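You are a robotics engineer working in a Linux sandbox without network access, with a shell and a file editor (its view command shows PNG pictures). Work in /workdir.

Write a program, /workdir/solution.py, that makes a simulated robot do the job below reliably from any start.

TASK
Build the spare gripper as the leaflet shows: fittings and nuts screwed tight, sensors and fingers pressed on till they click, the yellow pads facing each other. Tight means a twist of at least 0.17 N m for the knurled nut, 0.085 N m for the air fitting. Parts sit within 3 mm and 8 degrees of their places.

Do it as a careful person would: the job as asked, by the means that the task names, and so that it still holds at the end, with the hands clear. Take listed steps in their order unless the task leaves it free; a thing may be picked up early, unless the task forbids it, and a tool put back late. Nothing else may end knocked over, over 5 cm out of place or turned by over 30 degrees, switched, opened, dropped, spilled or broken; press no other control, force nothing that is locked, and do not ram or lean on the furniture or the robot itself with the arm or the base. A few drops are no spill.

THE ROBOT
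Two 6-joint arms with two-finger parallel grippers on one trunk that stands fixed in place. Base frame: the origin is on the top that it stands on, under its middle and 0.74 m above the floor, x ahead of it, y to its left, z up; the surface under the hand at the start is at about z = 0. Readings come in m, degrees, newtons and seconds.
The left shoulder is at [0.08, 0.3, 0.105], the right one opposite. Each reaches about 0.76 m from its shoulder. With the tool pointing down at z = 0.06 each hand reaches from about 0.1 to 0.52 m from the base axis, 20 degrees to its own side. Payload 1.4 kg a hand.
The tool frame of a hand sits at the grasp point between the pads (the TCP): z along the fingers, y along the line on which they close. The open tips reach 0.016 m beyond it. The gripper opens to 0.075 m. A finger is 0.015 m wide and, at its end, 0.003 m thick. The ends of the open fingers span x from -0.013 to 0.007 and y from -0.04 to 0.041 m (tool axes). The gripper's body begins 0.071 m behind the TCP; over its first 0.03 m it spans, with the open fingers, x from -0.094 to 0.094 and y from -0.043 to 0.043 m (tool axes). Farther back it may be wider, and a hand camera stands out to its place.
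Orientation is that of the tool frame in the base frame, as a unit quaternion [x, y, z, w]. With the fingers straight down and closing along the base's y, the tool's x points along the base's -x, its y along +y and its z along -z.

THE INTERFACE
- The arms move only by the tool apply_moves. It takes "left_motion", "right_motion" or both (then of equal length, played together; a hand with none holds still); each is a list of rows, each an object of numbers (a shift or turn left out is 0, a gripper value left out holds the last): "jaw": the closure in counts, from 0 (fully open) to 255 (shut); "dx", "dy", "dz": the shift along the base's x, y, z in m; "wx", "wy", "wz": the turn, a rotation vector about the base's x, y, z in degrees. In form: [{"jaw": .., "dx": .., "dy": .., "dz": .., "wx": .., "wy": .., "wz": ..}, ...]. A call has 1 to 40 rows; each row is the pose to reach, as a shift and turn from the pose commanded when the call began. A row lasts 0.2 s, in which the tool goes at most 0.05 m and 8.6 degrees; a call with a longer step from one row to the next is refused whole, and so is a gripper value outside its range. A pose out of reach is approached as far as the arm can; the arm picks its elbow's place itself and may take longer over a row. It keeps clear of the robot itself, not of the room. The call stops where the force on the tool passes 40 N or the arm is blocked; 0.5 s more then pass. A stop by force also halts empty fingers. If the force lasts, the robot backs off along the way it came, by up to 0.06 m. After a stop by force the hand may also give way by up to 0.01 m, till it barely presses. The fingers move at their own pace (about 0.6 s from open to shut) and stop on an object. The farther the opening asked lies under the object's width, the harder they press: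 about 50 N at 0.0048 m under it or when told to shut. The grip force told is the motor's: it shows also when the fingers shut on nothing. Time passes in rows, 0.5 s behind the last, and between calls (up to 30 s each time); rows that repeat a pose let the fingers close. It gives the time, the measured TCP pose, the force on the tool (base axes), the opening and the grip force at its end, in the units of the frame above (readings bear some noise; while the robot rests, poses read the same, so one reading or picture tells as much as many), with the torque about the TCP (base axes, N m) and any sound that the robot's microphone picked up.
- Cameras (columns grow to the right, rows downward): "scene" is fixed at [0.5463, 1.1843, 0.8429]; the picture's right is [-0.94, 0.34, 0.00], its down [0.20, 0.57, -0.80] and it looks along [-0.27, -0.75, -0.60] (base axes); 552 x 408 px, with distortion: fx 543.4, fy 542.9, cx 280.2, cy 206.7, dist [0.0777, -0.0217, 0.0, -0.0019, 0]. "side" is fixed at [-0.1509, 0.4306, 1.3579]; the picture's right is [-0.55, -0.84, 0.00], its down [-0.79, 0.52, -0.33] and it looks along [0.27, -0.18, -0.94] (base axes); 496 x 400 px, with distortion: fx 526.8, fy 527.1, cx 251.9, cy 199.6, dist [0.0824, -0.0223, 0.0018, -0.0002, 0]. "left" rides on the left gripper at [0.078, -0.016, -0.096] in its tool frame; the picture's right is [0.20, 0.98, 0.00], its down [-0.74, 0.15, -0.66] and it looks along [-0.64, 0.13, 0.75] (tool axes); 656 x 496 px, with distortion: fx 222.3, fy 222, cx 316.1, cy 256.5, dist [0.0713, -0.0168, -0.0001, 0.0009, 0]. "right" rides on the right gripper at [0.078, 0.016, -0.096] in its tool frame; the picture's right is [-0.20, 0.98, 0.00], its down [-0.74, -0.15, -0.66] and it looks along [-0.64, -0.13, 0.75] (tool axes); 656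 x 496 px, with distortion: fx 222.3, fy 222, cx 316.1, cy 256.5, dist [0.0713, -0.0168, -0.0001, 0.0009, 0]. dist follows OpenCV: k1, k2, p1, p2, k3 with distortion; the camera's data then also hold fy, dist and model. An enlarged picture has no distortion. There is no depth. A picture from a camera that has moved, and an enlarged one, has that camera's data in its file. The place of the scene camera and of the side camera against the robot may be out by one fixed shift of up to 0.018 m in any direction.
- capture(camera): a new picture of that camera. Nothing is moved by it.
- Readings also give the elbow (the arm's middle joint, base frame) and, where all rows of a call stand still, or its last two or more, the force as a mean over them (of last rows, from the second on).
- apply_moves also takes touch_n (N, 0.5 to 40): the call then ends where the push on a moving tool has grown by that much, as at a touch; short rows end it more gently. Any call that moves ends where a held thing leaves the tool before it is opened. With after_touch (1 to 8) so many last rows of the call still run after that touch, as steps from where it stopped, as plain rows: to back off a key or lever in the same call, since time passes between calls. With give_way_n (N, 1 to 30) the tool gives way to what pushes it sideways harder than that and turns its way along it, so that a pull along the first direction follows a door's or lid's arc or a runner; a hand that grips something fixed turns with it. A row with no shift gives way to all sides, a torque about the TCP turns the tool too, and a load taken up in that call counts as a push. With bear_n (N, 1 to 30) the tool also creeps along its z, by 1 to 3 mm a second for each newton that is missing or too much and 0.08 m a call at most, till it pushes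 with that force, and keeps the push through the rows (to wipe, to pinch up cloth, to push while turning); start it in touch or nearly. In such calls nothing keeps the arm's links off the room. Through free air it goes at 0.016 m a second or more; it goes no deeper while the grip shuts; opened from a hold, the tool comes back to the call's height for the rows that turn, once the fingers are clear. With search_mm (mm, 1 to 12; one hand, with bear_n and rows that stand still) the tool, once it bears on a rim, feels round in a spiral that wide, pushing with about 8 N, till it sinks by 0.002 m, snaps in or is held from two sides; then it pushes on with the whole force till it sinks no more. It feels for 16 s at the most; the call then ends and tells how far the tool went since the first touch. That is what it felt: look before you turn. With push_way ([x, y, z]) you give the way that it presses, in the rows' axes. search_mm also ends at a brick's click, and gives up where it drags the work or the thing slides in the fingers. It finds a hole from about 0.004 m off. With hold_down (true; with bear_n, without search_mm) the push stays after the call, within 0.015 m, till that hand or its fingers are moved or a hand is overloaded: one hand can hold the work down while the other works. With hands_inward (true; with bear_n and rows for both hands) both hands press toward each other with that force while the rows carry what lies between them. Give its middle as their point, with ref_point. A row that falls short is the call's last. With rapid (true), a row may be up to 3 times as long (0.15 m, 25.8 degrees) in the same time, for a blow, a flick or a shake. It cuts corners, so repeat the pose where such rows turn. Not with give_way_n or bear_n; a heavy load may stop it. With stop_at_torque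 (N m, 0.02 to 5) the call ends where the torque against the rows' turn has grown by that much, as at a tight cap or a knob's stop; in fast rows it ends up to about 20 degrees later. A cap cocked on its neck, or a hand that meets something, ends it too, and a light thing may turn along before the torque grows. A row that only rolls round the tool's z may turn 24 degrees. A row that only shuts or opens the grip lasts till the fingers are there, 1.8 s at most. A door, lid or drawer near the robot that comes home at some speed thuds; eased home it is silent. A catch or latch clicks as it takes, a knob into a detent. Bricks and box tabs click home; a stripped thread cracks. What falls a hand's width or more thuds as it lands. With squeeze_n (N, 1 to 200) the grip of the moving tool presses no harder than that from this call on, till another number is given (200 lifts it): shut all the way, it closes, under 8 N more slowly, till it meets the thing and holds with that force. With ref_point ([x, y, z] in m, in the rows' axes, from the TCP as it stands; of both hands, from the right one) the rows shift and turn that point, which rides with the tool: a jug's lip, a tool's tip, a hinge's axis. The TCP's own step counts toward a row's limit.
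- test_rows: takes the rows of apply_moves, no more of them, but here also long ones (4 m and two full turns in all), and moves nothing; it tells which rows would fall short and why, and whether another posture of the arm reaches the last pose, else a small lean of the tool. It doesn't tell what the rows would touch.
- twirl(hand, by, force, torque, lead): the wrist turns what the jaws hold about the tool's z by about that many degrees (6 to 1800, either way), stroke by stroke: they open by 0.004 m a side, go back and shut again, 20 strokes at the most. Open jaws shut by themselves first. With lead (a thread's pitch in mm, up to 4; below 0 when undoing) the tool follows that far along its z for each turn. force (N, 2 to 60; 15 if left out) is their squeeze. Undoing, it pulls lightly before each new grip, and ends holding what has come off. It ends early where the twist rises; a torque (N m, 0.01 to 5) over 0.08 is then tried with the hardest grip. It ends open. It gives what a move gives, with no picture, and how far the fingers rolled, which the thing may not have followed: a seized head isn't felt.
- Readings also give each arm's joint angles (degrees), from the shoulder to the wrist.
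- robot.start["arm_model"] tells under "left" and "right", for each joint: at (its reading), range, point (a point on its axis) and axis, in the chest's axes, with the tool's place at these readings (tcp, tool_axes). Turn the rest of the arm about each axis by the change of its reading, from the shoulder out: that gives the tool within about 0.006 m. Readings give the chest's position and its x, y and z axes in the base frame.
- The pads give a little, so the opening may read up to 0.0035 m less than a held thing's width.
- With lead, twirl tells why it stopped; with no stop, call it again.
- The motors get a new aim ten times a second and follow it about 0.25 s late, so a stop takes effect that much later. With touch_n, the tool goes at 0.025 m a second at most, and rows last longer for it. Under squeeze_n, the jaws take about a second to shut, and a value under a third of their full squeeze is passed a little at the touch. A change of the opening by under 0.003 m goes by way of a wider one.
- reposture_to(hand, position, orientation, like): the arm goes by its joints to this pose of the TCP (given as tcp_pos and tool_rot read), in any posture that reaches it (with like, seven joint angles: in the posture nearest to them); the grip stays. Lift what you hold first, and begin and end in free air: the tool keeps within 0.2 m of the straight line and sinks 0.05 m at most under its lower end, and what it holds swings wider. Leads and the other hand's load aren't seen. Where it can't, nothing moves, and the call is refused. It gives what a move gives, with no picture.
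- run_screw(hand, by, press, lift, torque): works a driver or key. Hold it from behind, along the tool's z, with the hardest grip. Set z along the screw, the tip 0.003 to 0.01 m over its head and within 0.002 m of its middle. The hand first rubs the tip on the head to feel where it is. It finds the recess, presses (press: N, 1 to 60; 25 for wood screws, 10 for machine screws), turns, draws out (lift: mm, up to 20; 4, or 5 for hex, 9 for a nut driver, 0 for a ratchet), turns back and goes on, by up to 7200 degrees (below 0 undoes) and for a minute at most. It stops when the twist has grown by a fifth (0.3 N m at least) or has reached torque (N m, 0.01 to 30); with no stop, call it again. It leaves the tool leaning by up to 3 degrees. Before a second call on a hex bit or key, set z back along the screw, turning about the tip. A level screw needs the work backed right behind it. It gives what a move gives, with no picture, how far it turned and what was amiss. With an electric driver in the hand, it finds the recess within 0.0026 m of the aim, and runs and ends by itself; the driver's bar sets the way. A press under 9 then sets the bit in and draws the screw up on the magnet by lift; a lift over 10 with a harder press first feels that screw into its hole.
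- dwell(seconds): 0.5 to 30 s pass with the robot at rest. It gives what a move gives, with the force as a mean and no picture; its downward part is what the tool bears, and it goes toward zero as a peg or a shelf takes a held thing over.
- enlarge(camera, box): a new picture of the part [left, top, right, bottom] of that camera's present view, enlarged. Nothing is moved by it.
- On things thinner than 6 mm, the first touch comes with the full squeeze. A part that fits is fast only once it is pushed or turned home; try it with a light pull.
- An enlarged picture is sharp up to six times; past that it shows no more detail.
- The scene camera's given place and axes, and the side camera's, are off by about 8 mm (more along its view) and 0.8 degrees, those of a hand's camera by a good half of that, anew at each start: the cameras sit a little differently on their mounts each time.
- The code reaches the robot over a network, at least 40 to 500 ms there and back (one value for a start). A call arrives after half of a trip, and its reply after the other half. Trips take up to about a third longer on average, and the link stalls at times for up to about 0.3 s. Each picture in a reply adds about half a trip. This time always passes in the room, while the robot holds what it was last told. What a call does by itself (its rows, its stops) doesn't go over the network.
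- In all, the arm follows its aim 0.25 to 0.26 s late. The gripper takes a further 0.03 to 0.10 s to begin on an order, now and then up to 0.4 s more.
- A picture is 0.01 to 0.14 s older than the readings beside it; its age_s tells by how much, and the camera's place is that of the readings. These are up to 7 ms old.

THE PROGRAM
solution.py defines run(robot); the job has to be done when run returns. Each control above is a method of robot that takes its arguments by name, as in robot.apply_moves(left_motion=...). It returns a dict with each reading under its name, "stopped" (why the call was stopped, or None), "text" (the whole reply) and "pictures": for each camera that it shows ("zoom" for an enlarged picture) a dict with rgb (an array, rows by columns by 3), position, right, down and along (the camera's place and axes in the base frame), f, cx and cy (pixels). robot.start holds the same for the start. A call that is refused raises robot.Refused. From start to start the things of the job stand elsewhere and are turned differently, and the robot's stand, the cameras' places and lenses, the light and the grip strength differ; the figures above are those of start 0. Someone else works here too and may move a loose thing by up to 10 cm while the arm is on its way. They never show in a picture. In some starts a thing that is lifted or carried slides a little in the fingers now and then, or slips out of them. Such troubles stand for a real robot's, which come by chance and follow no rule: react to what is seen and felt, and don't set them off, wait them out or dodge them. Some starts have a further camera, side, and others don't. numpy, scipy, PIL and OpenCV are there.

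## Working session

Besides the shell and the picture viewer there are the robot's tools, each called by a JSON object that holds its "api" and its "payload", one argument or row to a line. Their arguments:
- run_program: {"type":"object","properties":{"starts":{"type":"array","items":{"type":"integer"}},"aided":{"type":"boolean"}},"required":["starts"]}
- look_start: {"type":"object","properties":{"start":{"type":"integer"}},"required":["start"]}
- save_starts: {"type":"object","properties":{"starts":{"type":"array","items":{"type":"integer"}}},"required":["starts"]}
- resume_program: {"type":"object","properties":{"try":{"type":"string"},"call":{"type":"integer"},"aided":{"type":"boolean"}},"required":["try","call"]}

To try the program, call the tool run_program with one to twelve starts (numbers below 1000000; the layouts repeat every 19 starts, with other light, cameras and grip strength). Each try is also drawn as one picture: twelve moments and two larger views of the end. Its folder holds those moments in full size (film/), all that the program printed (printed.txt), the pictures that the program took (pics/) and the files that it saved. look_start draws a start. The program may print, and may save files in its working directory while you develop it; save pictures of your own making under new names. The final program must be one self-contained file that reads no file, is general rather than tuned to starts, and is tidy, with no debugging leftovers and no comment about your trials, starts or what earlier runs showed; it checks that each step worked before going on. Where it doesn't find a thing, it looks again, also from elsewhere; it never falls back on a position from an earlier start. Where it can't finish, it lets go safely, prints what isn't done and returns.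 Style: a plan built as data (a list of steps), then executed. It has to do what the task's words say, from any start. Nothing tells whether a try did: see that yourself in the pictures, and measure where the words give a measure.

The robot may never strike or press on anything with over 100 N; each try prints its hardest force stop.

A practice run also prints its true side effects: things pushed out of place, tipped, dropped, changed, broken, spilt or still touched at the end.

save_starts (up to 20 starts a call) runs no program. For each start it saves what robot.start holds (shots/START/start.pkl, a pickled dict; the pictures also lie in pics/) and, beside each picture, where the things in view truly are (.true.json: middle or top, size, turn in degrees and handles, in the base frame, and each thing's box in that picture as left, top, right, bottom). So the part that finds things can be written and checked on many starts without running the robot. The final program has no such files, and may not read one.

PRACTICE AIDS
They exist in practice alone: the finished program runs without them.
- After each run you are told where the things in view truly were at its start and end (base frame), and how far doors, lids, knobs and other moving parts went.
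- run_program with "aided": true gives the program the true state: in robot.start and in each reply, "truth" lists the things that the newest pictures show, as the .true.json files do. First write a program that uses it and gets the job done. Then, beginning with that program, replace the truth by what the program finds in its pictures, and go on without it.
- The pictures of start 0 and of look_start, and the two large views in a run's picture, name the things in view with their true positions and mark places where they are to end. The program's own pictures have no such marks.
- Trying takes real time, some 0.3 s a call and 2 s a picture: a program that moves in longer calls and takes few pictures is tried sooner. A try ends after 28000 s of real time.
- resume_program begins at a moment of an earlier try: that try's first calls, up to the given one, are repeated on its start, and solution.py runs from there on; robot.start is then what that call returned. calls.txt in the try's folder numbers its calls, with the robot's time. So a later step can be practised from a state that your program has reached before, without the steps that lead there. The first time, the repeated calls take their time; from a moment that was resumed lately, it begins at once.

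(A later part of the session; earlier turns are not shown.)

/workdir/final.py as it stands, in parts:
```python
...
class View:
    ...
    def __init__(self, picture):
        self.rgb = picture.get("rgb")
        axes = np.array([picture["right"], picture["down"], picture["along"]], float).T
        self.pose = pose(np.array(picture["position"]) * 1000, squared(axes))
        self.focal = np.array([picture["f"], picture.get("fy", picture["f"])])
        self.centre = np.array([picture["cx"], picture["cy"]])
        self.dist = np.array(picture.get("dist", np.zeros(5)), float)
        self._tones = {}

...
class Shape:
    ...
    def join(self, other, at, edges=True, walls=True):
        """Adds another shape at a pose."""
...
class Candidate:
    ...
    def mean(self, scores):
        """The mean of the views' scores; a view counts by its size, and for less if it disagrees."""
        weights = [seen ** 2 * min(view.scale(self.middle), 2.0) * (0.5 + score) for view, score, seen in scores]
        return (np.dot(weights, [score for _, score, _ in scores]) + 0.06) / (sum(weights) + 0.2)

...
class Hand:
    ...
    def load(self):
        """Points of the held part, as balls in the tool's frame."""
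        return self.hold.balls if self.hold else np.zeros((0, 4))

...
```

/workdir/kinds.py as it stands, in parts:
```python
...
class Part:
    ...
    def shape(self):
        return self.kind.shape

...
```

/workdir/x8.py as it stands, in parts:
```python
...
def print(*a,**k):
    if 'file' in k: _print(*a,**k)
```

```bash
cd /workdir && ls runs/053_start394 | head -20 && ls runs/053_start394/pics | wc -l && cat > chk.py <<'EOF'
import numpy as np
D={
384:((291,-209,172),dict(pinion=[(291,-210)],rack=[(303,-194),(278,-226)],dowel=[(359,-238),(224,-182)],finger=[(326,-207),(255,-213)],nut=[(219,-214),(364,-207)],fit=[(275,-153),(324,-160)],sensor=[(309,-265),(259,-258)])),
385:((377,203,73),dict(pinion=[(377,203)],rack=[(363,217),(391,189)],dowel=[(415,266),(339,140)],finger=[(380,238),(375,168)],nut=[(370,131),(384,275)],fit=[(436,211),(422,163)],sensor=[(335,242),(320,194)])),
386:((360,-192,-103),dict(pinion=[(360,-191)],rack=[(346,-177),(375,-205)],dowel=[(394,-126),(327,-256)],finger=[(360,-227),(361,-155)],nut=[(358,-263),(363,-119)],fit=[(302,-203),(314,-154)],sensor=[(417,-179),(405,-227)])),
387:((305,177,8),dict(pinion=[(304,176)],rack=[(297,158),(312,194)],dowel=[(232,184),(377,168)],finger=[(271,164),(337,188)],nut=[(236,152),(373,200)],fit=[(287,119),(337,126)],sensor=[(273,224),(322,231)])),
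388:((177,-3,17),dict(pinion=[(177,-4)],rack=[(172,-24),(181,15)],dowel=[(104,-8),(250,-1)],finger=[(146,-22),(207,13)],nut=[(113,-39),(241,30)],fit=[(216,-49),(169,-63)],sensor=[(138,38),(186,53)])),
389:((365,107,-95),dict(pinion=[(365,106)],rack=[(349,117),(382,95)],dowel=[(389,175),(341,37)],finger=[(360,141),(370,71)],nut=[(357,178),(373,34)],fit=[(309,85),(313,135)],sensor=[(419,127),(415,77)])),
390:((238,321,27),dict(pinion=[(238,321)],rack=[(238,341),(236,301)],dowel=[(309,337),(167,305)],finger=[(210,298),(265,344)],nut=[(181,277),(295,366)],fit=[(240,262),(285,284)],sensor=[(237,379),(192,356)])),
391:((315,110,-82),dict(pinion=[(315,109)],rack=[(333,103),(296,118)],dowel=[(324,182),(306,37)],finger=[(303,144),(327,77)],nut=[(338,41),(292,178)],fit=[(265,77),(258,127)],sensor=[(370,91),(363,141)])),
392:((356,186,-78),dict(pinion=[(356,186)],rack=[(374,180),(337,193)],dowel=[(359,259),(353,113)],finger=[(370,154),(341,219)],nut=[(384,120),(328,253)],fit=[(308,151),(298,200)],sensor=[(402,221),(412,172)])),
393:((264,83,-39),dict(pinion=[(264,84)],rack=[(244,78),(283,92)],dowel=[(220,143),(309,26)],finger=[(296,69),(231,101)],nut=[(200,118),(329,51)],fit=[(211,58),(250,27)],sensor=[(277,141),(316,110)])),
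395:((359,7,56),dict(pinion=[(359,7)],rack=[(351,26),(367,-12)],dowel=[(414,56),(304,-41)],finger=[(373,41),(345,-27)],nut=[(331,-59),(388,74)],fit=[(418,-3),(390,-44)],sensor=[(330,57),(302,16)])),
}
for s,((x,y,a),P) in D.items():
    c=np.mean(P['dowel']+P['nut']+P['fit']+P['sensor'],0); r=np.radians(a); R=np.array([[np.cos(r),np.sin(r)],[-np.sin(r),np.cos(r)]])
    print(s,' '.join(k+str([tuple(float(v) for v in np.round(R@(np.array(p)-c),1)) for p in P[k]]) for k in('rack','finger')), 'cover',np.round(R@(np.array([x,y])-c),1))
EOF
python3 chk.py
```

```text
calls.txt
film
film.png
pics
printed.txt
solution.py
312
384 rack[(-9.1, -17.1), (11.2, 18.1)] finger[(-33.7, -7.4), (35.8, 8.4)] cover [ 0.7 -0.5]
385 rack[(9.4, 18.2), (-9.2, -16.8)] finger[(34.4, 8.0), (-34.0, -7.6)] cover [0.1 0.7]
386 rack[(-10.4, -16.8), (10.4, 17.8)] finger[(35.2, 8.1), (-35.2, -7.1)] cover [1.1 0.3]
387 rack[(-10.0, -16.3), (9.9, 17.3)] finger[(-34.9, -6.7), (33.8, 7.9)] cover [0.6 1.4]
388 rack[(-10.5, -16.8), (9.5, 17.9)] finger[(-34.8, -7.3), (33.8, 8.4)] cover [0.4 1.8]
389 rack[(-9.6, -16.4), (9.4, 18.4)] finger[(-34.5, -7.5), (34.4, 8.5)] cover [-1.   0.4]
390 rack[(9.0, 18.2), (-11.0, -16.6)] finger[(-35.5, -7.4), (34.4, 8.6)] cover [-0.1  0.3]
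391 rack[(8.8, 17.5), (-11.2, -17.1)] finger[(-36.0, -6.6), (33.7, 7.9)] cover [-0.7  0.6]
392 rack[(9.8, 16.8), (-10.6, -16.7)] finger[(34.4, 7.5), (-35.2, -7.3)] cover [0.2 0.5]
393 rack[(-11.6, -17.4), (9.9, 18.0)] finger[(34.5, 8.3), (-36.2, -7.8)] cover [ 0.8 -1. ]
395 rack[(10.9, 17.8), (-11.6, -16.7)] finger[(35.7, 7.9), (-36.4, -6.9)] cover [-0.3  0.5]
```

View /workdir/runs/053_start394/film.png

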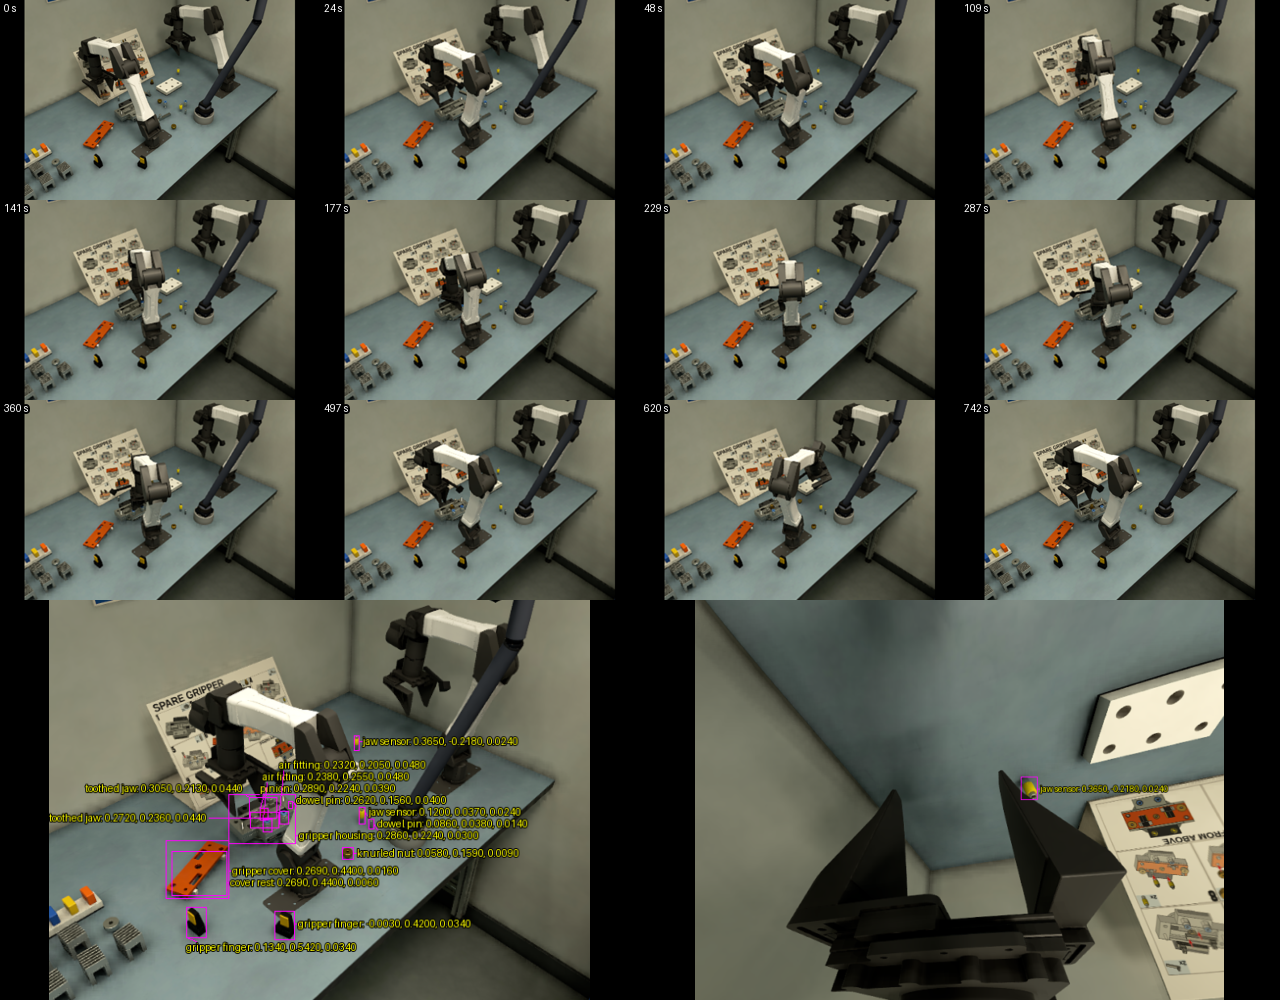

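View /workdir/runs/053_start390/film.png

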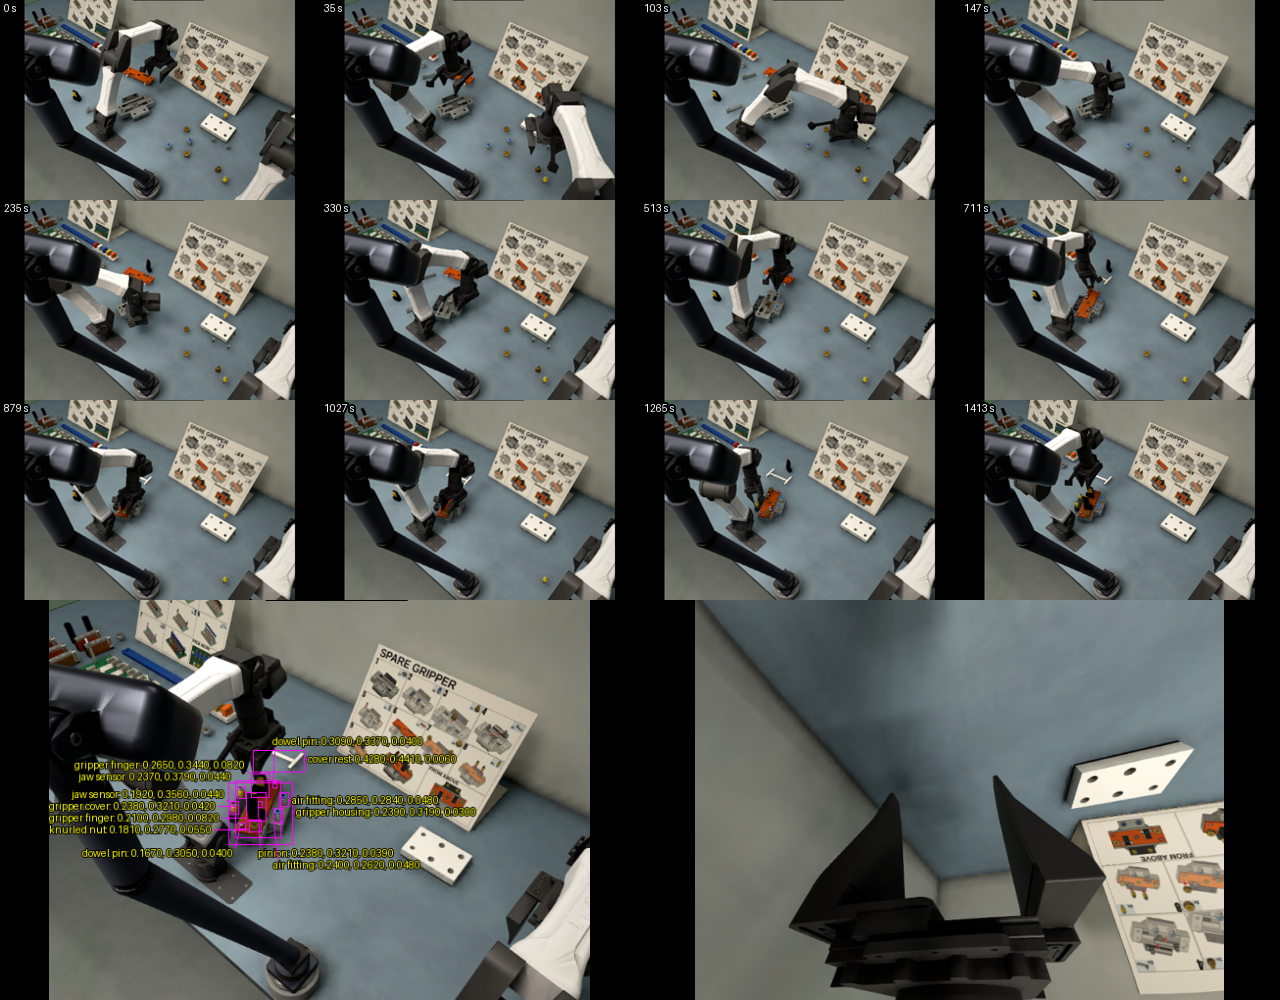

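```bash
cd /workdir && cat find.py
```

```text
from tumble import *

TABLE = (-40, 640, -640, 640)
# Tool poses from which the left hand overlooks its side (x, y, z, yaw, lean); the right hand mirrors them.
SURVEY = [(360, 290, 235, 0, 20), (340, 130, 235, -25, 20), (180, 130, 185, -100, 13), (215, 170, 175, -40, 7),
          (350, 300, 190, 65, 22), (225, 330, 130, 100, 15), (235, 300, 165, 0, 5)]
GROUPS = [("housing", "cover", "holder"), ("nut", "pinion", "fitting"), ("sensor", "finger"), ("rack", "dowel")]


class Finder:
    """Finds the parts in the hand cameras' pictures."""

    def __init__(self, room):
        self.room, self.missing = room, [kind for kind in KINDS.values() for _ in range(kind.count)]
        self.misses, self.clues, self.falls, self.lost, self.random = [], [], {}, {}, np.random.default_rng(0)

    def survey(self):
        """The first look at the table."""
        views = []
        for hand in self.room.hands:
            for index, (x, y, z, yaw, lean) in enumerate(SURVEY):
                with suppress(Blocked):
                    hand.swing([upright((x, y * hand.sign, z), yaw * hand.sign, lean)], opening=OPEN)
                if not index:
                    hand.find_camera()
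                views.append(hand.look())
            hand.table = table_colour(views[-len(SURVEY):])
        self.calibrate(views)
        self.take_stock(views, TABLE)
        self.missing = [kind for kind in self.missing if kind.name != "holder"]

    def calibrate(self, views):
        """Learns the arms' errors from the parts of striking colour, which even a single view shows well."""
        marks = {}
        for names in (("cover",), ("sensor",), ("nut", "pinion"), ("fitting",)):
            found = [c for view in views for kind in map(KINDS.get, names)
                     for c in spot(kind, kind.stances[:1], [view.hand.place(view)], TABLE, marks, 3, 3.0) if c.worth > 0.55]
            for candidate in sorted(found, key=lambda c: -c.worth):
                sighting = candidate.sightings[0]
                view = sighting.view.hand.place(sighting.view)
                at = view.pose @ sighting.relative
                apart = {part: np.linalg.norm(part.at[:2, 3] - at[:2, 3]) for part in marks}
                alike = sorted((part for part in marks if part.kind is candidate.kind), key=apart.get)
                known = next((part for part in alike if view not in marks[part] and part.learn(sighting, 20)), None)
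                if known:
                    marks[known].append(view)
                elif len(alike) < candidate.kind.count and candidate.worth > 0.6 and min(apart.values(), default=99) > 25:
                    part = Part(candidate.kind, self.room.calibration)
                    part.put(at, candidate.stance)
                    part.learn(sighting)
                    marks[part] = [view]

    def take_stock(self, views, area, dropped=None):
        """Adds the missing parts in the views: those that clearly stand upright, then those that a close look bears out."""
        for sure in (True, False):
            for names in GROUPS:
                looks = 8
                for candidate in self.candidates(views, area, names, dropped, sure):
                    if candidate.kind not in self.missing or any(map(candidate.clashes, self.room.parts)):
                        continue
                    if candidate.worth > 0.6:
                        self.add(candidate)
                    elif not sure and looks and candidate.worth > 0.3:
                        looks -= 1
                        self.inspect(candidate)
            self.room.clutter.carve([view.hand.place(view) for view in views], self.room.parts)

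    def candidates(self, views, area, names, dropped, upright):
        """The guesses at missing parts of some kinds, the best first."""
        for view in views:
            view.hand.place(view)
        found = []
        for kind in dict.fromkeys(self.missing):
            if kind.name in names:
                stances = kind.stances[:1] if upright and kind is not dropped else kind.stances
                count = self.missing.count(kind) + (18 if kind.name == "dowel" else 3)
                found += spot(kind, stances, views, area, self.room.parts, count)
        for candidate in found:
            candidate.worth -= 0.12 * (candidate.stance is not candidate.kind.stances[0] and candidate.kind is not dropped)
            candidate.worth -= 0.15 * self.missed(candidate)
        return sorted(found, key=lambda candidate: -candidate.worth)

    def missed(self, candidate):
        """How often a part of this kind was looked for in vain at this place."""
        places = [place for kind, place in self.misses if kind is candidate.kind]
        return sum(np.linalg.norm(place[:2] - candidate.middle[:2]) < 12 for place in places)

    def inspect(self, candidate, least=0.57):
        """Takes a close look at a doubtful candidate from a safe distance; if the part is there, adds it and tells so."""
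        kind, (x, y, _) = candidate.kind, candidate.middle
        points = carry(candidate.at, kind.shape.points[::len(kind.shape.points) // 12])
        options = sorted(self.vantages(), key=lambda option: -self.shown(*option, points, 70 + kind.reach).sum())
        hand = next((hand for hand, tool in options[:3] if self.visit(hand, tool)), None)
        if hand:
            view, span = hand.look(candidate.middle, 2.6 * kind.reach + 45), kind.reach
            area = x - span, x + span, y - span, y + span
            guesses = [candidate] + spot(kind, kind.stances, [view], area, self.room.parts, 3)
            best = max((guess.prove(view) for guess in guesses), key=attrgetter("worth"))
            note("inspect", view, kind.shape, best.at, best.sightings[0].match, screens=[([k for k, v in SHAPES.items() if v is s], a) for s, a, _ in candidate.screens], stance=kind.stances.index(best.stance), guess=candidate.at, table=hand.table, truth=ROBOT.truths[0])
            say("inspect", kind.name, kind.stances.index(candidate.stance), (round(x), round(y)), "->", kind.stances.index(best.stance), best.middle, "proof", round(best.worth, 2), true_gap(best))
            if best.worth > least and not any(map(best.clashes, self.room.parts)):
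                self.add(best)
                return True
        self.misses.append((kind, np.array([x, y])))

    def add(self, candidate):
        room = self.room
        part = Part(candidate.kind, room.calibration, candidate.worth)
        part.put(candidate.at, candidate.stance, (6, 6, 10))
        for sighting in candidate.sightings:
            if sighting.worth > 0.5 and sighting.seen > 0.7:
                part.learn(sighting, 20)
        room.parts.append(part)
        self.missing.remove(part.kind)
        say("found", part.kind.name, (part.kind.stances + [part.stance]).index(part.stance), part.middle, round(yaw_of(part.at)), round(part.worth, 2), true_gap(part))
        if part.stance is KINDS["cover"].stances[0] and not room.all(REST.name):
            rest = Part(REST, room.calibration)
            rest.put(part.at, REST.stances[0], (0, 0, 0))
            room.parts.append(rest)

    def forget(self, part, place):
        """Counts a part as missing near a place; what was taken for it is clutter till the table is seen there."""
        self.missing.append(part.kind)
        self.clues.append((part.kind, place, part not in self.room.parts))
        if part in self.room.parts:
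            self.room.parts.remove(part)
            self.room.clutter.heights[self.room.clutter.under(part)] = 30
            self.misses.append((part.kind, part.middle))
            self.lost[part.kind] = part
        else:
            self.falls[part.kind] = place

    def require(self, *names):
        """Makes sure that the lost parts are found again, and that a part of each of these kinds is known."""
        while self.clues:
            if self.clues[0][0] in self.missing:
                self.search(*self.clues[0])
            self.clues.pop(0)
        for name in names:
            if not self.room.all(name):
                self.search(next(kind for kind in self.missing if kind.name == name))

    def search(self, kind, near=None, dropped=False):
        """Looks for a missing part from new places: round a point if one is given, then all over the table."""
        rounds = [] if near is None else [(near[0] + np.array([-r, r]), near[1] + np.array([-r, r]), count)
                                          for r, count in ((125, 4), (230, 7))]
        before = self.missing.count(kind)
        for index, (xs, ys, count) in enumerate(rounds + [(TABLE[:2], TABLE[2:], 14)] * 3):
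            area = (*np.clip(xs, *TABLE[:2]), *np.clip(ys, *TABLE[2:]))
            self.take_stock(self.overlook(area, count), area, kind if dropped else None)
            if self.missing.count(kind) < before:
                if kind in self.falls:
                    self.reconsider(self.room.all(kind.name)[-1])
                return
            if index % 2 and kind in self.falls and self.rummage(kind, self.falls[kind], 0.87 - 0.05 * index):
                return
            if index > 1 and kind in self.lost and self.look_again(self.lost[kind]):
                return
        raise Hopeless(f"the {kind.name} can't be found")

    def look_again(self, part):
        """Tells whether a lost part that is nowhere else is still where it was, though hard to make out."""
        return any(self.inspect(Candidate(part.kind, part.stance, part.at, [], self.room.parts), least)
                   for least in (0.5, 0.46, 0.42, 0.42))

    def rummage(self, kind, near, least):
        """Looks for a part that fell near a point and lies anyhow, first on the large things; tells whether it was found."""
        apart = lambda place: np.linalg.norm((place - near)[:2])
        places = [part.middle for part in self.large() + self.room.all(REST.name) if apart(part.middle) < 260]
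        for x, y, _ in sorted(places, key=apart) + [near]:
            area = x - 110, x + 110, y - 110, y + 110
            best = self.tumbled(kind, self.overlook(area, 6), area)
            if best.worth > least:
                self.add(best)
                return True

    def reconsider(self, part):
        """Seeks the pose of a fallen part anew if it is so near to other things that it may lean on them."""
        room, (x, y, _), span = self.room, part.middle, part.kind.reach + 20
        if room.distance(carry(part.at, part.shape.points), part).min() < 4:
            views = self.overlook((x - span, x + span, y - span, y + span), 6)
            room.parts.remove(part)
            best = self.tumbled(part.kind, views, (x - 30, x + 30, y - 30, y + 30))
            room.parts.append(part)
            if best.worth > 0.82:
                part.put(best.at, best.stance, (6, 6, 10))

    def tumbled(self, kind, views, area):
        """The best candidate for a part that lies anyhow in an area."""
        views, found = self.steadied(views), []
        for score, at in Tumble(kind, views, self.room, area, self.random).best():
            candidate = Candidate(kind, kind.odd_stance(at), at, [], self.room.parts)
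            matches = [Sighting(view, kind.shape, at, (1, 1, 1, 2, 2, 2), 1.5, candidate.screens).match for view in views]
            candidate.worth = (score + sum(sorted(matches)[-3:]) / 3) / 2 - 0.15 * self.missed(candidate)
            found.append(candidate)
        best = max(found, key=attrgetter("worth"))  # debug
        say("rummage", kind.name, np.round(area), "->", best.middle, round(np.degrees(np.arccos(best.at[2, 2].clip(-1, 1)))), round(best.worth, 2), true_gap(best))
        return max(found, key=attrgetter("worth"))

    def steadied(self, views):
        """Corrects the pose of each view that shows the housing, so that the views agree closely."""
        housing = self.room.housing
        for view in views:
            sighting = seek(view, housing.shape, housing.at, (3, 3, 3, 1, 1, 3), 8, by="match")
            if sighting.match > 0.45:
                shift = housing.at @ inv(sighting.at)
                view.pose, view.screens = shift @ view.pose, [(shape, shift @ at, grow) for shape, at, grow in view.screens]
        return views

    def vantages(self):
        """Hands and tool poses all over the table that are well clear of everything."""
        options = []
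        for hand in self.room.hands:
            polars = self.random.uniform((-120, 110, 90, -35, 0, -105), (120, 480, 240, 0, 0, 105), (1200, 6))
            tools = np.array([hand.chain.tool(polar) for polar in polars])
            tools = tools[hand.margin(tools) > 4]
            options += [(hand, tool) for tool in tools[np.minimum(*self.room.clearance(hand, tools, OPEN)) > 30]]
        return options

    def shown(self, hand, tool, points, enough):
        """How well a hand's camera would show each point (0 to 1); nearer than enough is no better."""
        hand.lens.pose = tool @ hand.mount()
        eye, pixels = hand.lens.pose[:3, 3], hand.lens.project(points)
        shown = ((pixels > np.add(WIDE[:2], 25)) & (pixels < np.subtract(WIDE[2:], 25))).all(1)
        for shape, at, reach in [(claw_shape(OPEN), tool, np.inf)] + [(p.shape, p.at, p.kind.reach + 30) for p in self.large()]:
            close = shown & (np.linalg.norm(points - at[:3, 3], axis=1) < reach)
            if close.any():
                shown[close] = ~shape.hides(carry(inv(at), eye), carry(inv(at), points[close]), 3)
        return shown * np.minimum(enough / np.linalg.norm(points - eye, axis=1), 1) ** 2

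    def large(self):
        return [part for part in self.room.parts if part.kind.name in GROUPS[0]]

    def visit(self, hand, tool):
        """Takes a hand to a pose for a look; tells whether it got there."""
        with suppress(Blocked):
            self.room.park(self.room.other(hand))
            self.room.travel(hand, tool, None if hand.hold else OPEN)
            return True

    def overlook(self, area, count):
        """Views that together show an area well, each part of it from several sides, and most of all the nooks."""
        cells = np.mgrid[area[0]:area[1]:16, area[2]:area[3]:16, 12:13].reshape(3, -1).T.astype(float)
        need = 1.0 * (self.room.clutter.distance(cells + 60 * Z) > 0) + 0.3
        for part in self.large():
            need += 6 * (part.shape.distance(carry(inv(part.at), cells)) < 25)
        options, chosen = [(hand, tool, self.shown(hand, tool, cells, 250)) for hand, tool in self.vantages()], []
        for _ in range(count):
            apart = lambda tool: min([np.linalg.norm(tool[:3, 3] - other[:3, 3]) for _, other in chosen] + [110])
            hand, tool, shown = max(options, key=lambda option: option[2] @ need * apart(option[1]))
            chosen.append((hand, tool))
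            need = need * (1 - 0.7 * shown)
        chosen.sort(key=lambda choice: (choice[0].sign, choice[0].chain.polar(choice[1])[0]))
        views = [hand.look() for hand, tool in chosen if self.visit(hand, tool)]
        for view in views: note("over", view, more=[], n=id(view))
        return views
```

```bash
cd /workdir && cat sheet.py; cat pc.py; ls runs/053_start394/pics | grep png | tail -60 | tr '\n' ' '; echo; awk '{print substr($0,1,110)}' runs/053_start390/calls.txt | sed -n '1,330p' | grep -v "capture\|enlarge" | sed -n '60,200p' | cut -c1-100 | awk 'NR%1==0' | head -5; grep -n "def spot" -A75 sight.py kinds.py tumble.py room.py | cut -d- -f3- | head -120
```

```text
#!/usr/bin/env python3
import sys,glob,cv2,numpy as np
run,a,b,cols,w=sys.argv[1],*map(int,sys.argv[2:6])
fs=[f for f in sorted(glob.glob(f'runs/{run}/pics/*.png')) if a<=int(f.split('/')[-1].split('_')[0])<=b]
ims=[]
for f in fs:
    im=cv2.resize(cv2.imread(f),(w,w*3//4),interpolation=cv2.INTER_AREA); cv2.putText(im,f.split('/')[-1][:4],(3,14),0,0.5,(0,255,255),1); ims.append(im)
while len(ims)%cols: ims.append(0*ims[0])
cv2.imwrite('v/a.png',np.vstack([np.hstack(ims[i:i+cols]) for i in range(0,len(ims),cols)]))
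import sys,glob
run=sys.argv[1]
fs=sorted(int(f.split('/')[-1].split('_')[0]) for f in glob.glob(f'runs/{run}/pics/*_zoom.png'))
cs=[l.split()[:2] for l in open(f'runs/{run}/calls.txt') if 'enlarge' in l]
print(len(fs),len(cs),[(f,c) for f,c in zip(fs,cs) if int(sys.argv[2])<=f<=int(sys.argv[3])])
362_zoom.png 364_zoom.png 367_zoom.png 371_zoom.png 374_zoom.png 379_zoom.png 383_zoom.png 389_zoom.png 398_zoom.png 402_zoom.png 404_zoom.png 406_zoom.png 408_zoom.png 411_zoom.png 413_zoom.png 416_zoom.png 418_zoom.png 420_zoom.png 422_zoom.png 424_zoom.png 426_zoom.png 428_zoom.png 431_zoom.png 433_zoom.png 436_zoom.png 439_zoom.png 441_zoom.png 445_zoom.png 447_zoom.png 449_zoom.png 451_zoom.png 453_zoom.png 456_zoom.png 458_zoom.png 461_zoom.png 463_zoom.png 465_zoom.png 467_zoom.png 469_zoom.png 471_zoom.png 473_zoom.png 476_zoom.png 479_zoom.png 481_zoom.png 483_zoom.png 485_zoom.png 487_zoom.png 489_zoom.png 492_zoom.png 495_zoom.png 497_zoom.png 499_zoom.png 501_zoom.png 503_zoom.png 505_zoom.png 507_zoom.png 509_zoom.png 511_zoom.png 514_zoom.png 516_zoom.png 
93 146.7 s apply_moves
95 150.0 s apply_moves
97 150.9 s apply_moves
98 151.7 s apply_moves
99 152.4 s apply_moves
kinds.py:200:def spot(kind, stances, views, area, others, most, slack=1.0):
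    """The likeliest candidates for a kind of part where none of the other parts is, the best first."""
    spots = []
    for stance in stances:
        vague = stance.size < 15 or stance.upright and stance.size < 100
        for score, poses in stance.sweep(views, area, others, 4 * kind.count + 12 * vague):
            guesses = sorted((Candidate(kind, stance, at, views, others) for at in poses), key=lambda c: -c.worth)
            if guesses[0].worth > 0.2 and not any(map(guesses[0].clashes, others)):
                spots.append((score + guesses[0].worth, [c for c in guesses[:2] if c.views and c.worth > 0.8 * guesses[0].worth]))
    spots.sort(key=lambda pair: -pair[0])
    return sorted((c.judge(slack) for _, guesses in spots[:most] for c in guesses), key=lambda c: -c.worth)
```

```bash
cd /workdir && cat > y1.py <<'EOF'
import glob,json,cv2,numpy as np,sys
run='053_start394'; P=np.array([.086,.038,.014]); ims=[]
for f in sorted(glob.glob(f'runs/{run}/pics/*_zoom.png')):
    j=json.load(open(f[:-3]+'json')); 
    if not ims and f.endswith('002_zoom.png'): print(j)
    d=P-np.array(j['position']); z=d@j['along']
    if z<0.02: continue
    u=j['cx']+j['f']*(d@j['right'])/z; v=j['cy']+j['f']*(d@j['down'])/z
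    im=cv2.imread(f); h,w=im.shape[:2]
    if 0<u<w and 0<v<h:
        r=int(j['f']*0.06/z); im=cv2.copyMakeBorder(im,r,r,r,r,0); c=im[int(v):int(v)+2*r,int(u):int(u)+2*r]
        c=cv2.resize(c,(180,180),interpolation=cv2.INTER_CUBIC); cv2.putText(c,f.split('/')[-1][:3]+' %d'%(1000*np.linalg.norm(d)),(3,14),0,0.5,(0,255,255),1); ims.append(c)
print(len(ims)); cols=8
while len(ims)%cols: ims.append(0*ims[0])
cv2.imwrite('v/b.png',np.vstack([np.hstack(ims[i:i+cols]) for i in range(0,len(ims),cols)]))
EOF
python3 y1.py; sed -n 60,200p kinds.py; python3 pc.py 053_start390 130 260 | cut -c1-2500
```

```text
8
    """
    ARM = 19

    def __init__(self):
        self.state = np.tile(np.r_[0, 0.75, 0.1, 0, 0, 0, 2, 0, -4, 0, -0.9, 0, np.zeros(6), -2.5], 2)
        arm = np.r_[0.3, 0.35, 0.25, 2.3, 1.1, 2.5, 1.2, 2, 1.3, 0.2, 0.4, 0.2, 6, 6, 6, 0.5, 0.5, 0.5, 1.3]
        self.spread = np.diag(np.tile(arm, 2) ** 2)

    def add(self, count):
        """Room for so many more numbers; gives their indices."""
        self.state, self.spread = np.pad(self.state, (0, count)), np.pad(self.spread, (0, count))
        return np.arange(len(self.state) - count, len(self.state))

    def reset(self, indices, values, spread):
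        self.state[indices] = values
        self.spread[indices, :] = self.spread[:, indices] = 0
        self.loosen(indices, spread)

    def loosen(self, indices, spread):
        self.spread[indices, indices] += np.asarray(spread, float) ** 2

    def update(self, misfit, noise, indices, gate=np.inf):
        """Takes in a measurement unless it is too surprising; misfit(state) is how far a state is from explaining it."""
        state, nudges = self.state, 0.01 * np.eye(len(self.state))[indices]
        slopes = np.zeros((len(noise), len(state)))
        for _ in range(2):
            base = misfit(state)
            slopes[:, indices] = np.array([misfit(state + step) - base for step in nudges]).T / 0.01
            news = base + slopes @ (self.state - state)
            total = slopes @ self.spread @ slopes.T + noise
            gain = self.spread @ slopes.T @ np.linalg.inv(total)
            state = self.state - gain @ news
        if news @ np.linalg.solve(total, news) > gate:
            return False
        self.state, self.spread = state, self.spread - gain @ total @ gain.T
        return True


class Part:
    """One part. While it rests on the table, its place and turn are in the calibration."""
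    shifts = 0  # how often it has been put aside

    def __init__(self, kind, calibration, worth=1.0):
        self.kind, self.calibration, self.worth = kind, calibration, worth
        self.slot, self.stance = calibration.add(3), None

    @property
    def shape(self):
        return self.kind.shape

    @property
    def odd(self):
        return self.stance not in self.kind.stances

    def put(self, at, stance, spread=(40, 40, 20)):
        """Has the part rest at a pose; the heading of a lying one is that of its axis, however it is rolled."""
        place, (axis, rest) = at @ inv(stance.rest), (complex(*frame[:2, 2]) for frame in (at, stance.rest))
        yaw = np.angle(axis / rest, deg=True) if abs(rest) > 0.5 else yaw_of(place)
        self.stance = stance
        self.calibration.reset(self.slot, (place[0, 3], place[1, 3], yaw), spread)

    def pose(self, state):
        x, y, yaw = state[self.slot]
        return flat(x, y, 0, yaw) @ self.stance.rest

    @property
    def at(self):
        return self.pose(self.calibration.state)

    @property
    def middle(self):
        return carry(self.at, self.kind.middle)

    def learn(self, sighting, gate=30):
        """Takes a sighting of this part into the calibration; tells whether it fitted in."""
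        view = sighting.view.hand.place(sighting.view)
        seen = view.pose @ sighting.relative
        relative = sighting.relative @ self.kind.spin(seen, self.at)
        ray, large = seen[:3, 3] - view.pose[:3, 3], self.stance.size > 100
        noise = 9 * sighting.noise + np.diag([0.6, 0.6, 0.45] + ([0.25, 0.25, 0.2] if large else [9, 9, 1])) ** 2
        noise[:3, :3] += np.outer(ray, ray) * (0.002 if large else 0.025) ** 2
        fitted = self.calibration.update(
            lambda state: gap(view.corrector(state) @ view.hand.mount(state) @ relative, self.pose(state)),
            noise, np.r_[view.hand.share, self.slot], gate)
        view.hand.place(view)
        return fitted


def neighbours(kind, at, parts):
    """The other parts near a part at a pose, as screens that may hide something of it."""
    return [(part.shape, part.at, 0.5) for part in parts
            if 0 < np.linalg.norm(part.middle - carry(at, kind.middle)) < part.kind.reach + kind.reach + 30]


class Candidate:
    """A guess at a resting part, judged in every view that shows it."""

    def __init__(self, kind, stance, at, views, others):
        self.kind, self.stance, self.at, self.screens = kind, stance, at, neighbours(kind, at, others)
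        self.sightings = []
        shown = [(view, *likeness(view, kind.shape, at, self.screens)) for view in views
                 if view.inside(view.project(self.middle), -40) and 0 < view.scale(self.middle) / view.focal[0] * 520 > 1]
        self.views = [view for view, _, seen in shown if seen > 0.3]
        self.worth = self.mean([(view, like, seen) for view, like, seen in shown if seen > 0.3])

    @property
    def middle(self):
        return carry(self.at, self.kind.middle)

    def mean(self, scores):
        """The mean of the views' scores; a view counts by its size, and for less if it disagrees."""
        weights = [seen ** 2 * min(view.scale(self.middle), 2.0) * (0.5 + score) for view, score, seen in scores]
        return (np.dot(weights, [score for _, score, _ in scores]) + 0.06) / (sum(weights) + 0.2)

    def judge(self, slack=1.0):
        """Fits the edges in each view; slack widens the play that the cameras' poses are given."""
        tilt = slack * 0.5 if self.stance.upright else 4.0
        spread, self.sightings = (4 * slack, 4 * slack, 1.5 * slack, tilt, tilt, 10), []
        merit, step = lambda sighting: sighting.worth * sighting.seen, self.stance.step
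        first = [seek(view, self.kind.shape, self.at, spread, 2 * step + 4, self.screens) for view in self.views]
        self.at = max(first, key=merit).at
        for own in first:
            shared = Sighting(own.view, self.kind.shape, self.at, spread, step, self.screens)
            near = np.abs(gap(own.at @ self.kind.spin(own.at, self.at), self.at)).max() < 7
            self.sightings.append(max(own, shared, key=merit) if near else shared)
        self.sightings.sort(key=merit, reverse=True)
        self.worth = self.mean([(s.view, s.worth, s.seen) for s in self.sightings])
        return self

    def prove(self, view):
        """Judges the guess anew in one close view, more strictly if the part is to be lying."""
        sighting = seek(view, self.kind.shape, self.at, (4, 4, 2, 1, 1, 10), 12, self.screens, self.kind.spins(self.stance))
        self.at, self.sightings, self.worth = sighting.at, [sighting], sighting.proof + (0.15 if self.stance.upright else 0.07)
        return self

    def clashes(self, part):
        return part.kind is not REST and min(part.shape.distance(carry(inv(part.at), self.middle[None]))[0],
                                             self.kind.shape.distance(carry(inv(self.at), part.middle[None]))[0]) < 3


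def spot(kind, stances, views, area, others, most, slack=1.0):
310 310 [(132, ['110', '170.5']), (134, ['112', '173.8']), (139, ['116', '180.5']), (141, ['118', '183.8']), (149, ['125', '191.1']), (151, ['127', '194.4']), (154, ['130', '196.6']), (159, ['134', '199.4']), (161, ['136', '203.1']), (166, ['141', '207.1']), (171, ['145', '210.1']), (182, ['155', '224.4']), (184, ['157', '227.7']), (189, ['161', '235.1']), (191, ['163', '238.5']), (198, ['169', '247.8']), (200, ['171', '251.2']), (207, ['178', '257.7']), (209, ['180', '259.5']), (215, ['185', '268.2']), (217, ['187', '271.5']), (223, ['192', '282.0']), (226, ['195', '288.7']), (228, ['197', '290.3']), (231, ['199', '294.8']), (233, ['201', '298.5']), (236, ['204', '300.5']), (242, ['210', '308.1']), (245, ['212', '311.5']), (252, ['219', '321.6']), (254, ['221', '325.0'])]
```

View /workdir/v/b.png

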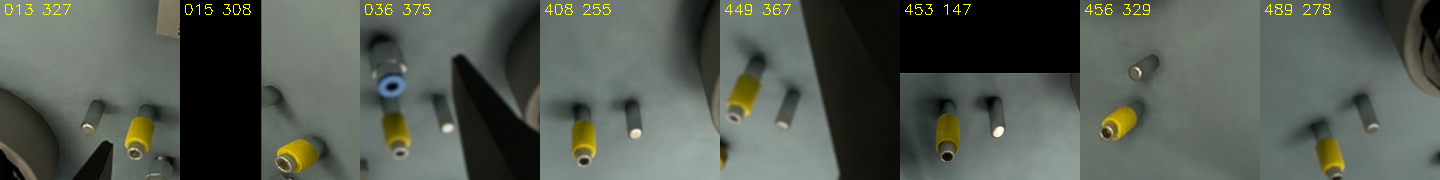

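```bash
cd /workdir; grep -n "def sweep" -B32 -A48 sight.py | cut -d- -f2- ; grep -n "class View" -A50 vis.py | cut -d- -f2-; grep -n "def look" -A32 hand.py | cut -d- -f2-; grep -n "def place" -A16 hand.py | cut -d- -f2-; ./sheet.py 053_start390 92 210 6 240; cat runs/053_start394/pics/453_zoom.json; python3 pc.py 053_start394 360 520
```

```text
        camera = np.c_[np.r_[np.diag(view.focal), [[0, 0]]], np.r_[view.centre, 1]] @ inv(view.pose)[:3]
        for total, level in zip(totals, levels):
            warp = np.c_[camera[:, :2], camera[:, 3] + camera[:, 2] * level] @ grid
            depth = np.add.outer(rows * np.float32(warp[2, 1]), columns * np.float32(warp[2, 0])) + np.float32(warp[2, 2])
            weight = np.where((depth > 60) & (depth < 520), 250 / depth.clip(60), 0)
            total += cv2.warpPerspective(key, warp, size, flags=cv2.INTER_LINEAR | cv2.WARP_INVERSE_MAP) * weight[..., None]
    shares, logs, weights = np.moveaxis(totals, -1, 0)
    return [dict(zip(levels, maps)) for maps in ((shares + 0.03) / (weights + 0.2), np.exp((logs - 0.2) / (weights + 0.2)))]


class Stance:
    """One way in which a kind of part rests on the table, with probe points in and around its main paints."""

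    def __init__(self, shape, coats, rest, period):
        self.shape, self.coats, self.rest, self.period = shape, coats, rest, period
        self.upright = rest[2, 2] > 0.9
        corners = carry(rest, np.vstack([points for points, _, paint in shape.solids if paint in coats]))
        self.size = np.ptp(corners, axis=0)[:2].max()
        self.step = max(2.0, self.size / 28)
        self.yaws = np.arange(0, period, 6.0 if self.size > 100 else 10.0 if self.size > 50 else 15.0) if period else Z[:1]
        low, high, margin = corners.min(0), corners.max(0), max(1.5 * self.step, 3.5)
        cloud = np.random.default_rng(0).uniform(low - 2 * margin, high + 2 * margin, (20000, 3))
        cloud[:, 2] = high[2] - 0.8 - 5 * np.floor((high[2] - cloud[:, 2]) / 5)
        local = carry(inv(rest), cloud)
        inner = cloud[(shape.distance(local, coats) < -0.5) & (shape.distance(local + 10 * rest[2, :3]) > 0)]
        levels, counts = np.unique(inner[:, 2], return_counts=True)
        self.levels, count = levels[np.argsort(-counts)[:3]], 15 if self.size > 100 else 8 if self.size > 30 else 4
        around = cloud[np.abs(shape.distance(local) - 1.5 * margin) < 0.5 * margin]
        sector = np.argmax((around - (low + high) / 2) / (high - low + 3 * margin) @ np.array([X, Y, -X, -Y]).T, 1)
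        self.probes = [points[np.isin(points[:, 2], self.levels)][:count * (4 if points is inner else 1)]
                       for points in [inner] + [around[sector == k] for k in range(4)]]

159:    def sweep(self, views, area, others, most):
        """Likely spots in an area (x, x, y, y) by paint alone: for each its score and a few poses."""
        border = int(np.linalg.norm(np.vstack(self.probes)[:, :2], axis=1).max() / self.step) + 1
        width, height = (int((area[i + 1] - area[i]) / self.step) + 1 for i in (0, 2))
        grid = np.array([[self.step, 0, area[0] - border * self.step], [0, self.step, area[2] - border * self.step], [0, 0, 1]])
        mean, agreed = overlay(views, self.coats, others, grid, (width + 2 * border, height + 2 * border), self.levels)

        def paint(maps, probes, yaw):
            cells = (probes @ turn(Z * yaw).T / self.step).round().astype(int) + border
            return sum(maps[z][y:y + height, x:x + width] for (x, y, _), z in zip(cells, probes[:, 2])) / len(probes)

        scores = np.zeros((len(self.yaws), height, width), np.float32)
        for score, yaw in zip(scores, self.yaws):
            sides = [paint(agreed, probes, yaw) for probes in self.probes[1:]]
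            score += paint(mean, self.probes[0], yaw) - 0.15 * sum(sides) - 0.4 * np.max(sides, 0)
        spots, near = [], int((0.5 * self.size + 5) / self.step)
        while len(spots) < most and scores.max() > 0.2:
            _, y, x = np.unravel_index(scores.argmax(), scores.shape)
            top, left = max(y - near, 0), max(x - near, 0)
            local, poses = scores[:, top:y + near, left:x + near], []
            spots.append((local.max(), poses))
            while len(poses) < 6 and local.max() > 0.7 * spots[-1][0]:
                j, y, x = np.unravel_index(local.argmax(), local.shape)
                poses.append(flat(area[0] + (left + x) * self.step, area[2] + (top + y) * self.step, 0, self.yaws[j]) @ self.rest)
                local[np.abs(wrap(self.yaws - self.yaws[j])) < 25] = 0
            local[:] = 0
        return spots


class Sighting:
    """A shape fitted in a view, starting from a pose; worth (0 to 1) tells how convincing it is."""

    def __init__(self, view, shape, start, spread, reach, screens=()):
        self.view, self.shape, self.screens = view, shape, screens
        self.at, self.match, certainty = fit(view, shape, start, spread, reach, view.screens + list(screens))
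        self.noise = np.linalg.inv(certainty - 0.999 * np.diag(1 / np.asarray(spread, float) ** 2))
        self.relative = inv(view.pose) @ self.at

    @cached_property
    def likeness(self):
        return likeness(self.view, self.shape, self.view.pose @ self.relative, self.screens)

    @property
    def seen(self):
        return self.likeness[1]

    @property
    def worth(self):
        return (self.match * self.likeness[0]) ** 0.5
4:class View:
    """A picture with its camera: pose (camera to world), pinhole and distortion."""

    def __init__(self, picture):
        self.rgb = picture.get("rgb")
        axes = np.array([picture["right"], picture["down"], picture["along"]], float).T
        self.pose = pose(np.array(picture["position"]) * 1000, squared(axes))
        self.focal = np.array([picture["f"], picture.get("fy", picture["f"])])
        self.centre = np.array([picture["cx"], picture["cy"]])
        self.dist = np.array(picture.get("dist", np.zeros(5)), float)
        self._tones = {}

    def project(self, points):
        local = (np.asarray(points, float) - self.pose[:3, 3]) @ self.pose[:3, :3]
        xy = local[..., :2] / np.maximum(local[..., 2:], 1.0)
        r2 = np.minimum((xy ** 2).sum(-1, keepdims=True), 3.5)
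        return xy * (1 + self.dist[0] * r2 + self.dist[1] * r2 ** 2) * self.focal + self.centre

    def ray(self, pixels):
        seen = xy = (np.asarray(pixels, float) - self.centre) / self.focal
        for _ in range(6):
            r2 = np.minimum((xy ** 2).sum(-1, keepdims=True), 3.5)
            xy = seen / (1 + self.dist[0] * r2 + self.dist[1] * r2 ** 2)
        return np.concatenate([xy, np.ones_like(xy[..., :1])], -1) @ self.pose[:3, :3].T

    def hit(self, pixels, height=0.0):
        ray = self.ray(pixels)
        return self.pose[:3, 3] + ray * (height - self.pose[2, 3]) / np.minimum(ray[..., 2:], -1e-3)

    def inside(self, pixels, margin=3):
        rows, columns = self.rgb.shape[:2]
        return ((pixels >= margin) & (pixels < (columns - margin, rows - margin))).all(-1)

    def scale(self, point):
        """Pixels per mm at a point."""
        return self.focal[0] / ((point - self.pose[:3, 3]) @ self.pose[:3, 2])

    @cached_property
    def paints(self):
        return Paints(self, self.hand.table)

    def tones(self, blur=1.0):
        """Log colours in thousandths, so that contrast doesn't depend on the light."""
        if blur not in self._tones:
            smooth = cv2.GaussianBlur(self.rgb.astype(np.float32), (0, 0), blur)
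            self._tones[blur] = (1000 * np.log(smooth + 0.3 * np.median(self.rgb[::4, ::4]) + 5)).astype(np.int16)
        return self._tones[blur]


def sample(image, pixels, border=cv2.BORDER_REPLICATE):
    pixels = np.asarray(pixels, np.float32)
189:    def look(self, point=None, size=None, box=WIDE):
        """An enlarged picture, of size mm around a point if one is given, with the camera's true pose."""
        if point is not None:
            self.lens.pose = self.tool @ self.mount()
            half = np.clip(size / 2 * self.lens.scale(np.asarray(point)), 41.5, 247) * np.array([1.31, 1])
            middle = np.clip(self.lens.project(point), half, self.lens.rgb.shape[1::-1] - half)
            box = np.r_[middle - half, middle + half]
        reply = self.robot.enlarge(camera=self.side, box=[int(v) for v in box])
        self.listen(reply)
        view = View(reply["pictures"]["zoom"])
        view.corrector = self.corrector(view.pose @ inv(self.seat))
        view.hand, view.width = self, self.width
        return self.place(view)

    def place(self, view):
        """Gives a view the camera's pose as it is known now."""
        view.tool = view.corrector(self.calibration.state)
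        view.pose = view.tool @ self.mount()
        view.screens = [(claw_shape(round(view.width)), view.tool, 0.6)]
        return view

    def find_camera(self):
        """Learns where the camera sits from the fingers that it sees."""
        for opening in (OPEN, 20.0):
            self.grip(opening)
            view = self.look(carry(self.tool, (0, 0, -8)), 45 + opening * 0.55)
            view.pose, claws = self.mount(), claw_shape(opening)
            starts = [pose(view.pose[:3, :3] @ (a, b, 0)) for a in range(-12, 13, 3) for b in range(-12, 13, 3)]
            blur = view.scale(np.zeros(3)) * 1.5
            starts.sort(key=lambda at: -Edges(view, claws, at, 2 * blur, blur=2.0).support(at, blur).mean())
            at, match, certainty = max((fit(view, claws, at, (8, 8, 8, 0.3, 0.3, 0.3), 3) for at in starts[:5]),
                                       key=lambda result: result[1])
            note("claws", view, claws, at, match)
203:    def place(self, view):
        """Gives a view the camera's pose as it is known now."""
        view.tool = view.corrector(self.calibration.state)
        view.pose = view.tool @ self.mount()
        view.screens = [(claw_shape(round(view.width)), view.tool, 0.6)]
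        return view

    def find_camera(self):
        """Learns where the camera sits from the fingers that it sees."""
        for opening in (OPEN, 20.0):
            self.grip(opening)
            view = self.look(carry(self.tool, (0, 0, -8)), 45 + opening * 0.55)
            view.pose, claws = self.mount(), claw_shape(opening)
            starts = [pose(view.pose[:3, :3] @ (a, b, 0)) for a in range(-12, 13, 3) for b in range(-12, 13, 3)]
            blur = view.scale(np.zeros(3)) * 1.5
            starts.sort(key=lambda at: -Edges(view, claws, at, 2 * blur, blur=2.0).support(at, blur).mean())
            at, match, certainty = max((fit(view, claws, at, (8, 8, 8, 0.3, 0.3, 0.3), 3) for at in starts[:5]),
{"position": [0.1049, -0.0385, 0.1386], "right": [-0.9918, 0.1272, -0.0105], "down": [0.0228, 0.2568, 0.9662], "along": [0.1256, 0.958, -0.2577], "f": 349.4, "cx": 312.0, "cy": 381.2, "age_s": 0.044}152 152 [(362, ['324', '456.3']), (364, ['326', '460.4']), (367, ['329', '462.9']), (371, ['333', '466.1']), (374, ['335', '470.4']), (379, ['340', '474.9']), (383, ['344', '478.2']), (389, ['350', '484.0']), (398, ['359', '493.2']), (402, ['362', '499.6']), (404, ['364', '501.6']), (406, ['366', '506.1']), (408, ['368', '508.2']), (411, ['371', '516.8']), (413, ['373', '521.1']), (416, ['375', '525.2']), (418, ['377', '527.3']), (420, ['379', '531.2']), (422, ['381', '535.9']), (424, ['383', '540.4']), (426, ['385', '543.0']), (428, ['387', '546.9']), (431, ['389', '554.3']), (433, ['391', '557.5']), (436, ['394', '568.0']), (439, ['397', '576.2']), (441, ['399', '583.1']), (445, ['402', '590.7']), (447, ['404', '594.6']), (449, ['406', '601.1']), (451, ['408', '604.2']), (453, ['410', '606.1']), (456, ['413', '613.4']), (458, ['415', '617.7']), (461, ['417', '620.0']),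 (463, ['419', '622.2']), (465, ['421', '629.2']), (467, ['423', '631.9']), (469, ['425', '638.0']), (471, ['427', '644.0']), (473, ['429', '646.1']), (476, ['431', '655.1']), (479, ['434', '661.9']), (481, ['436', '667.7']), (483, ['438', '671.3']), (485, ['440', '674.9']), (487, ['442', '677.2']), (489, ['444', '679.1']), (492, ['447', '687.8']), (495, ['449', '691.9']), (497, ['451', '693.8']), (499, ['453', '695.8']), (501, ['455', '702.3']), (503, ['457', '704.2']), (505, ['459', '709.9']), (507, ['461', '712.8']), (509, ['463', '720.0']), (511, ['465', '724.1']), (514, ['467', '729.5']), (516, ['469', '736.2'])]
```

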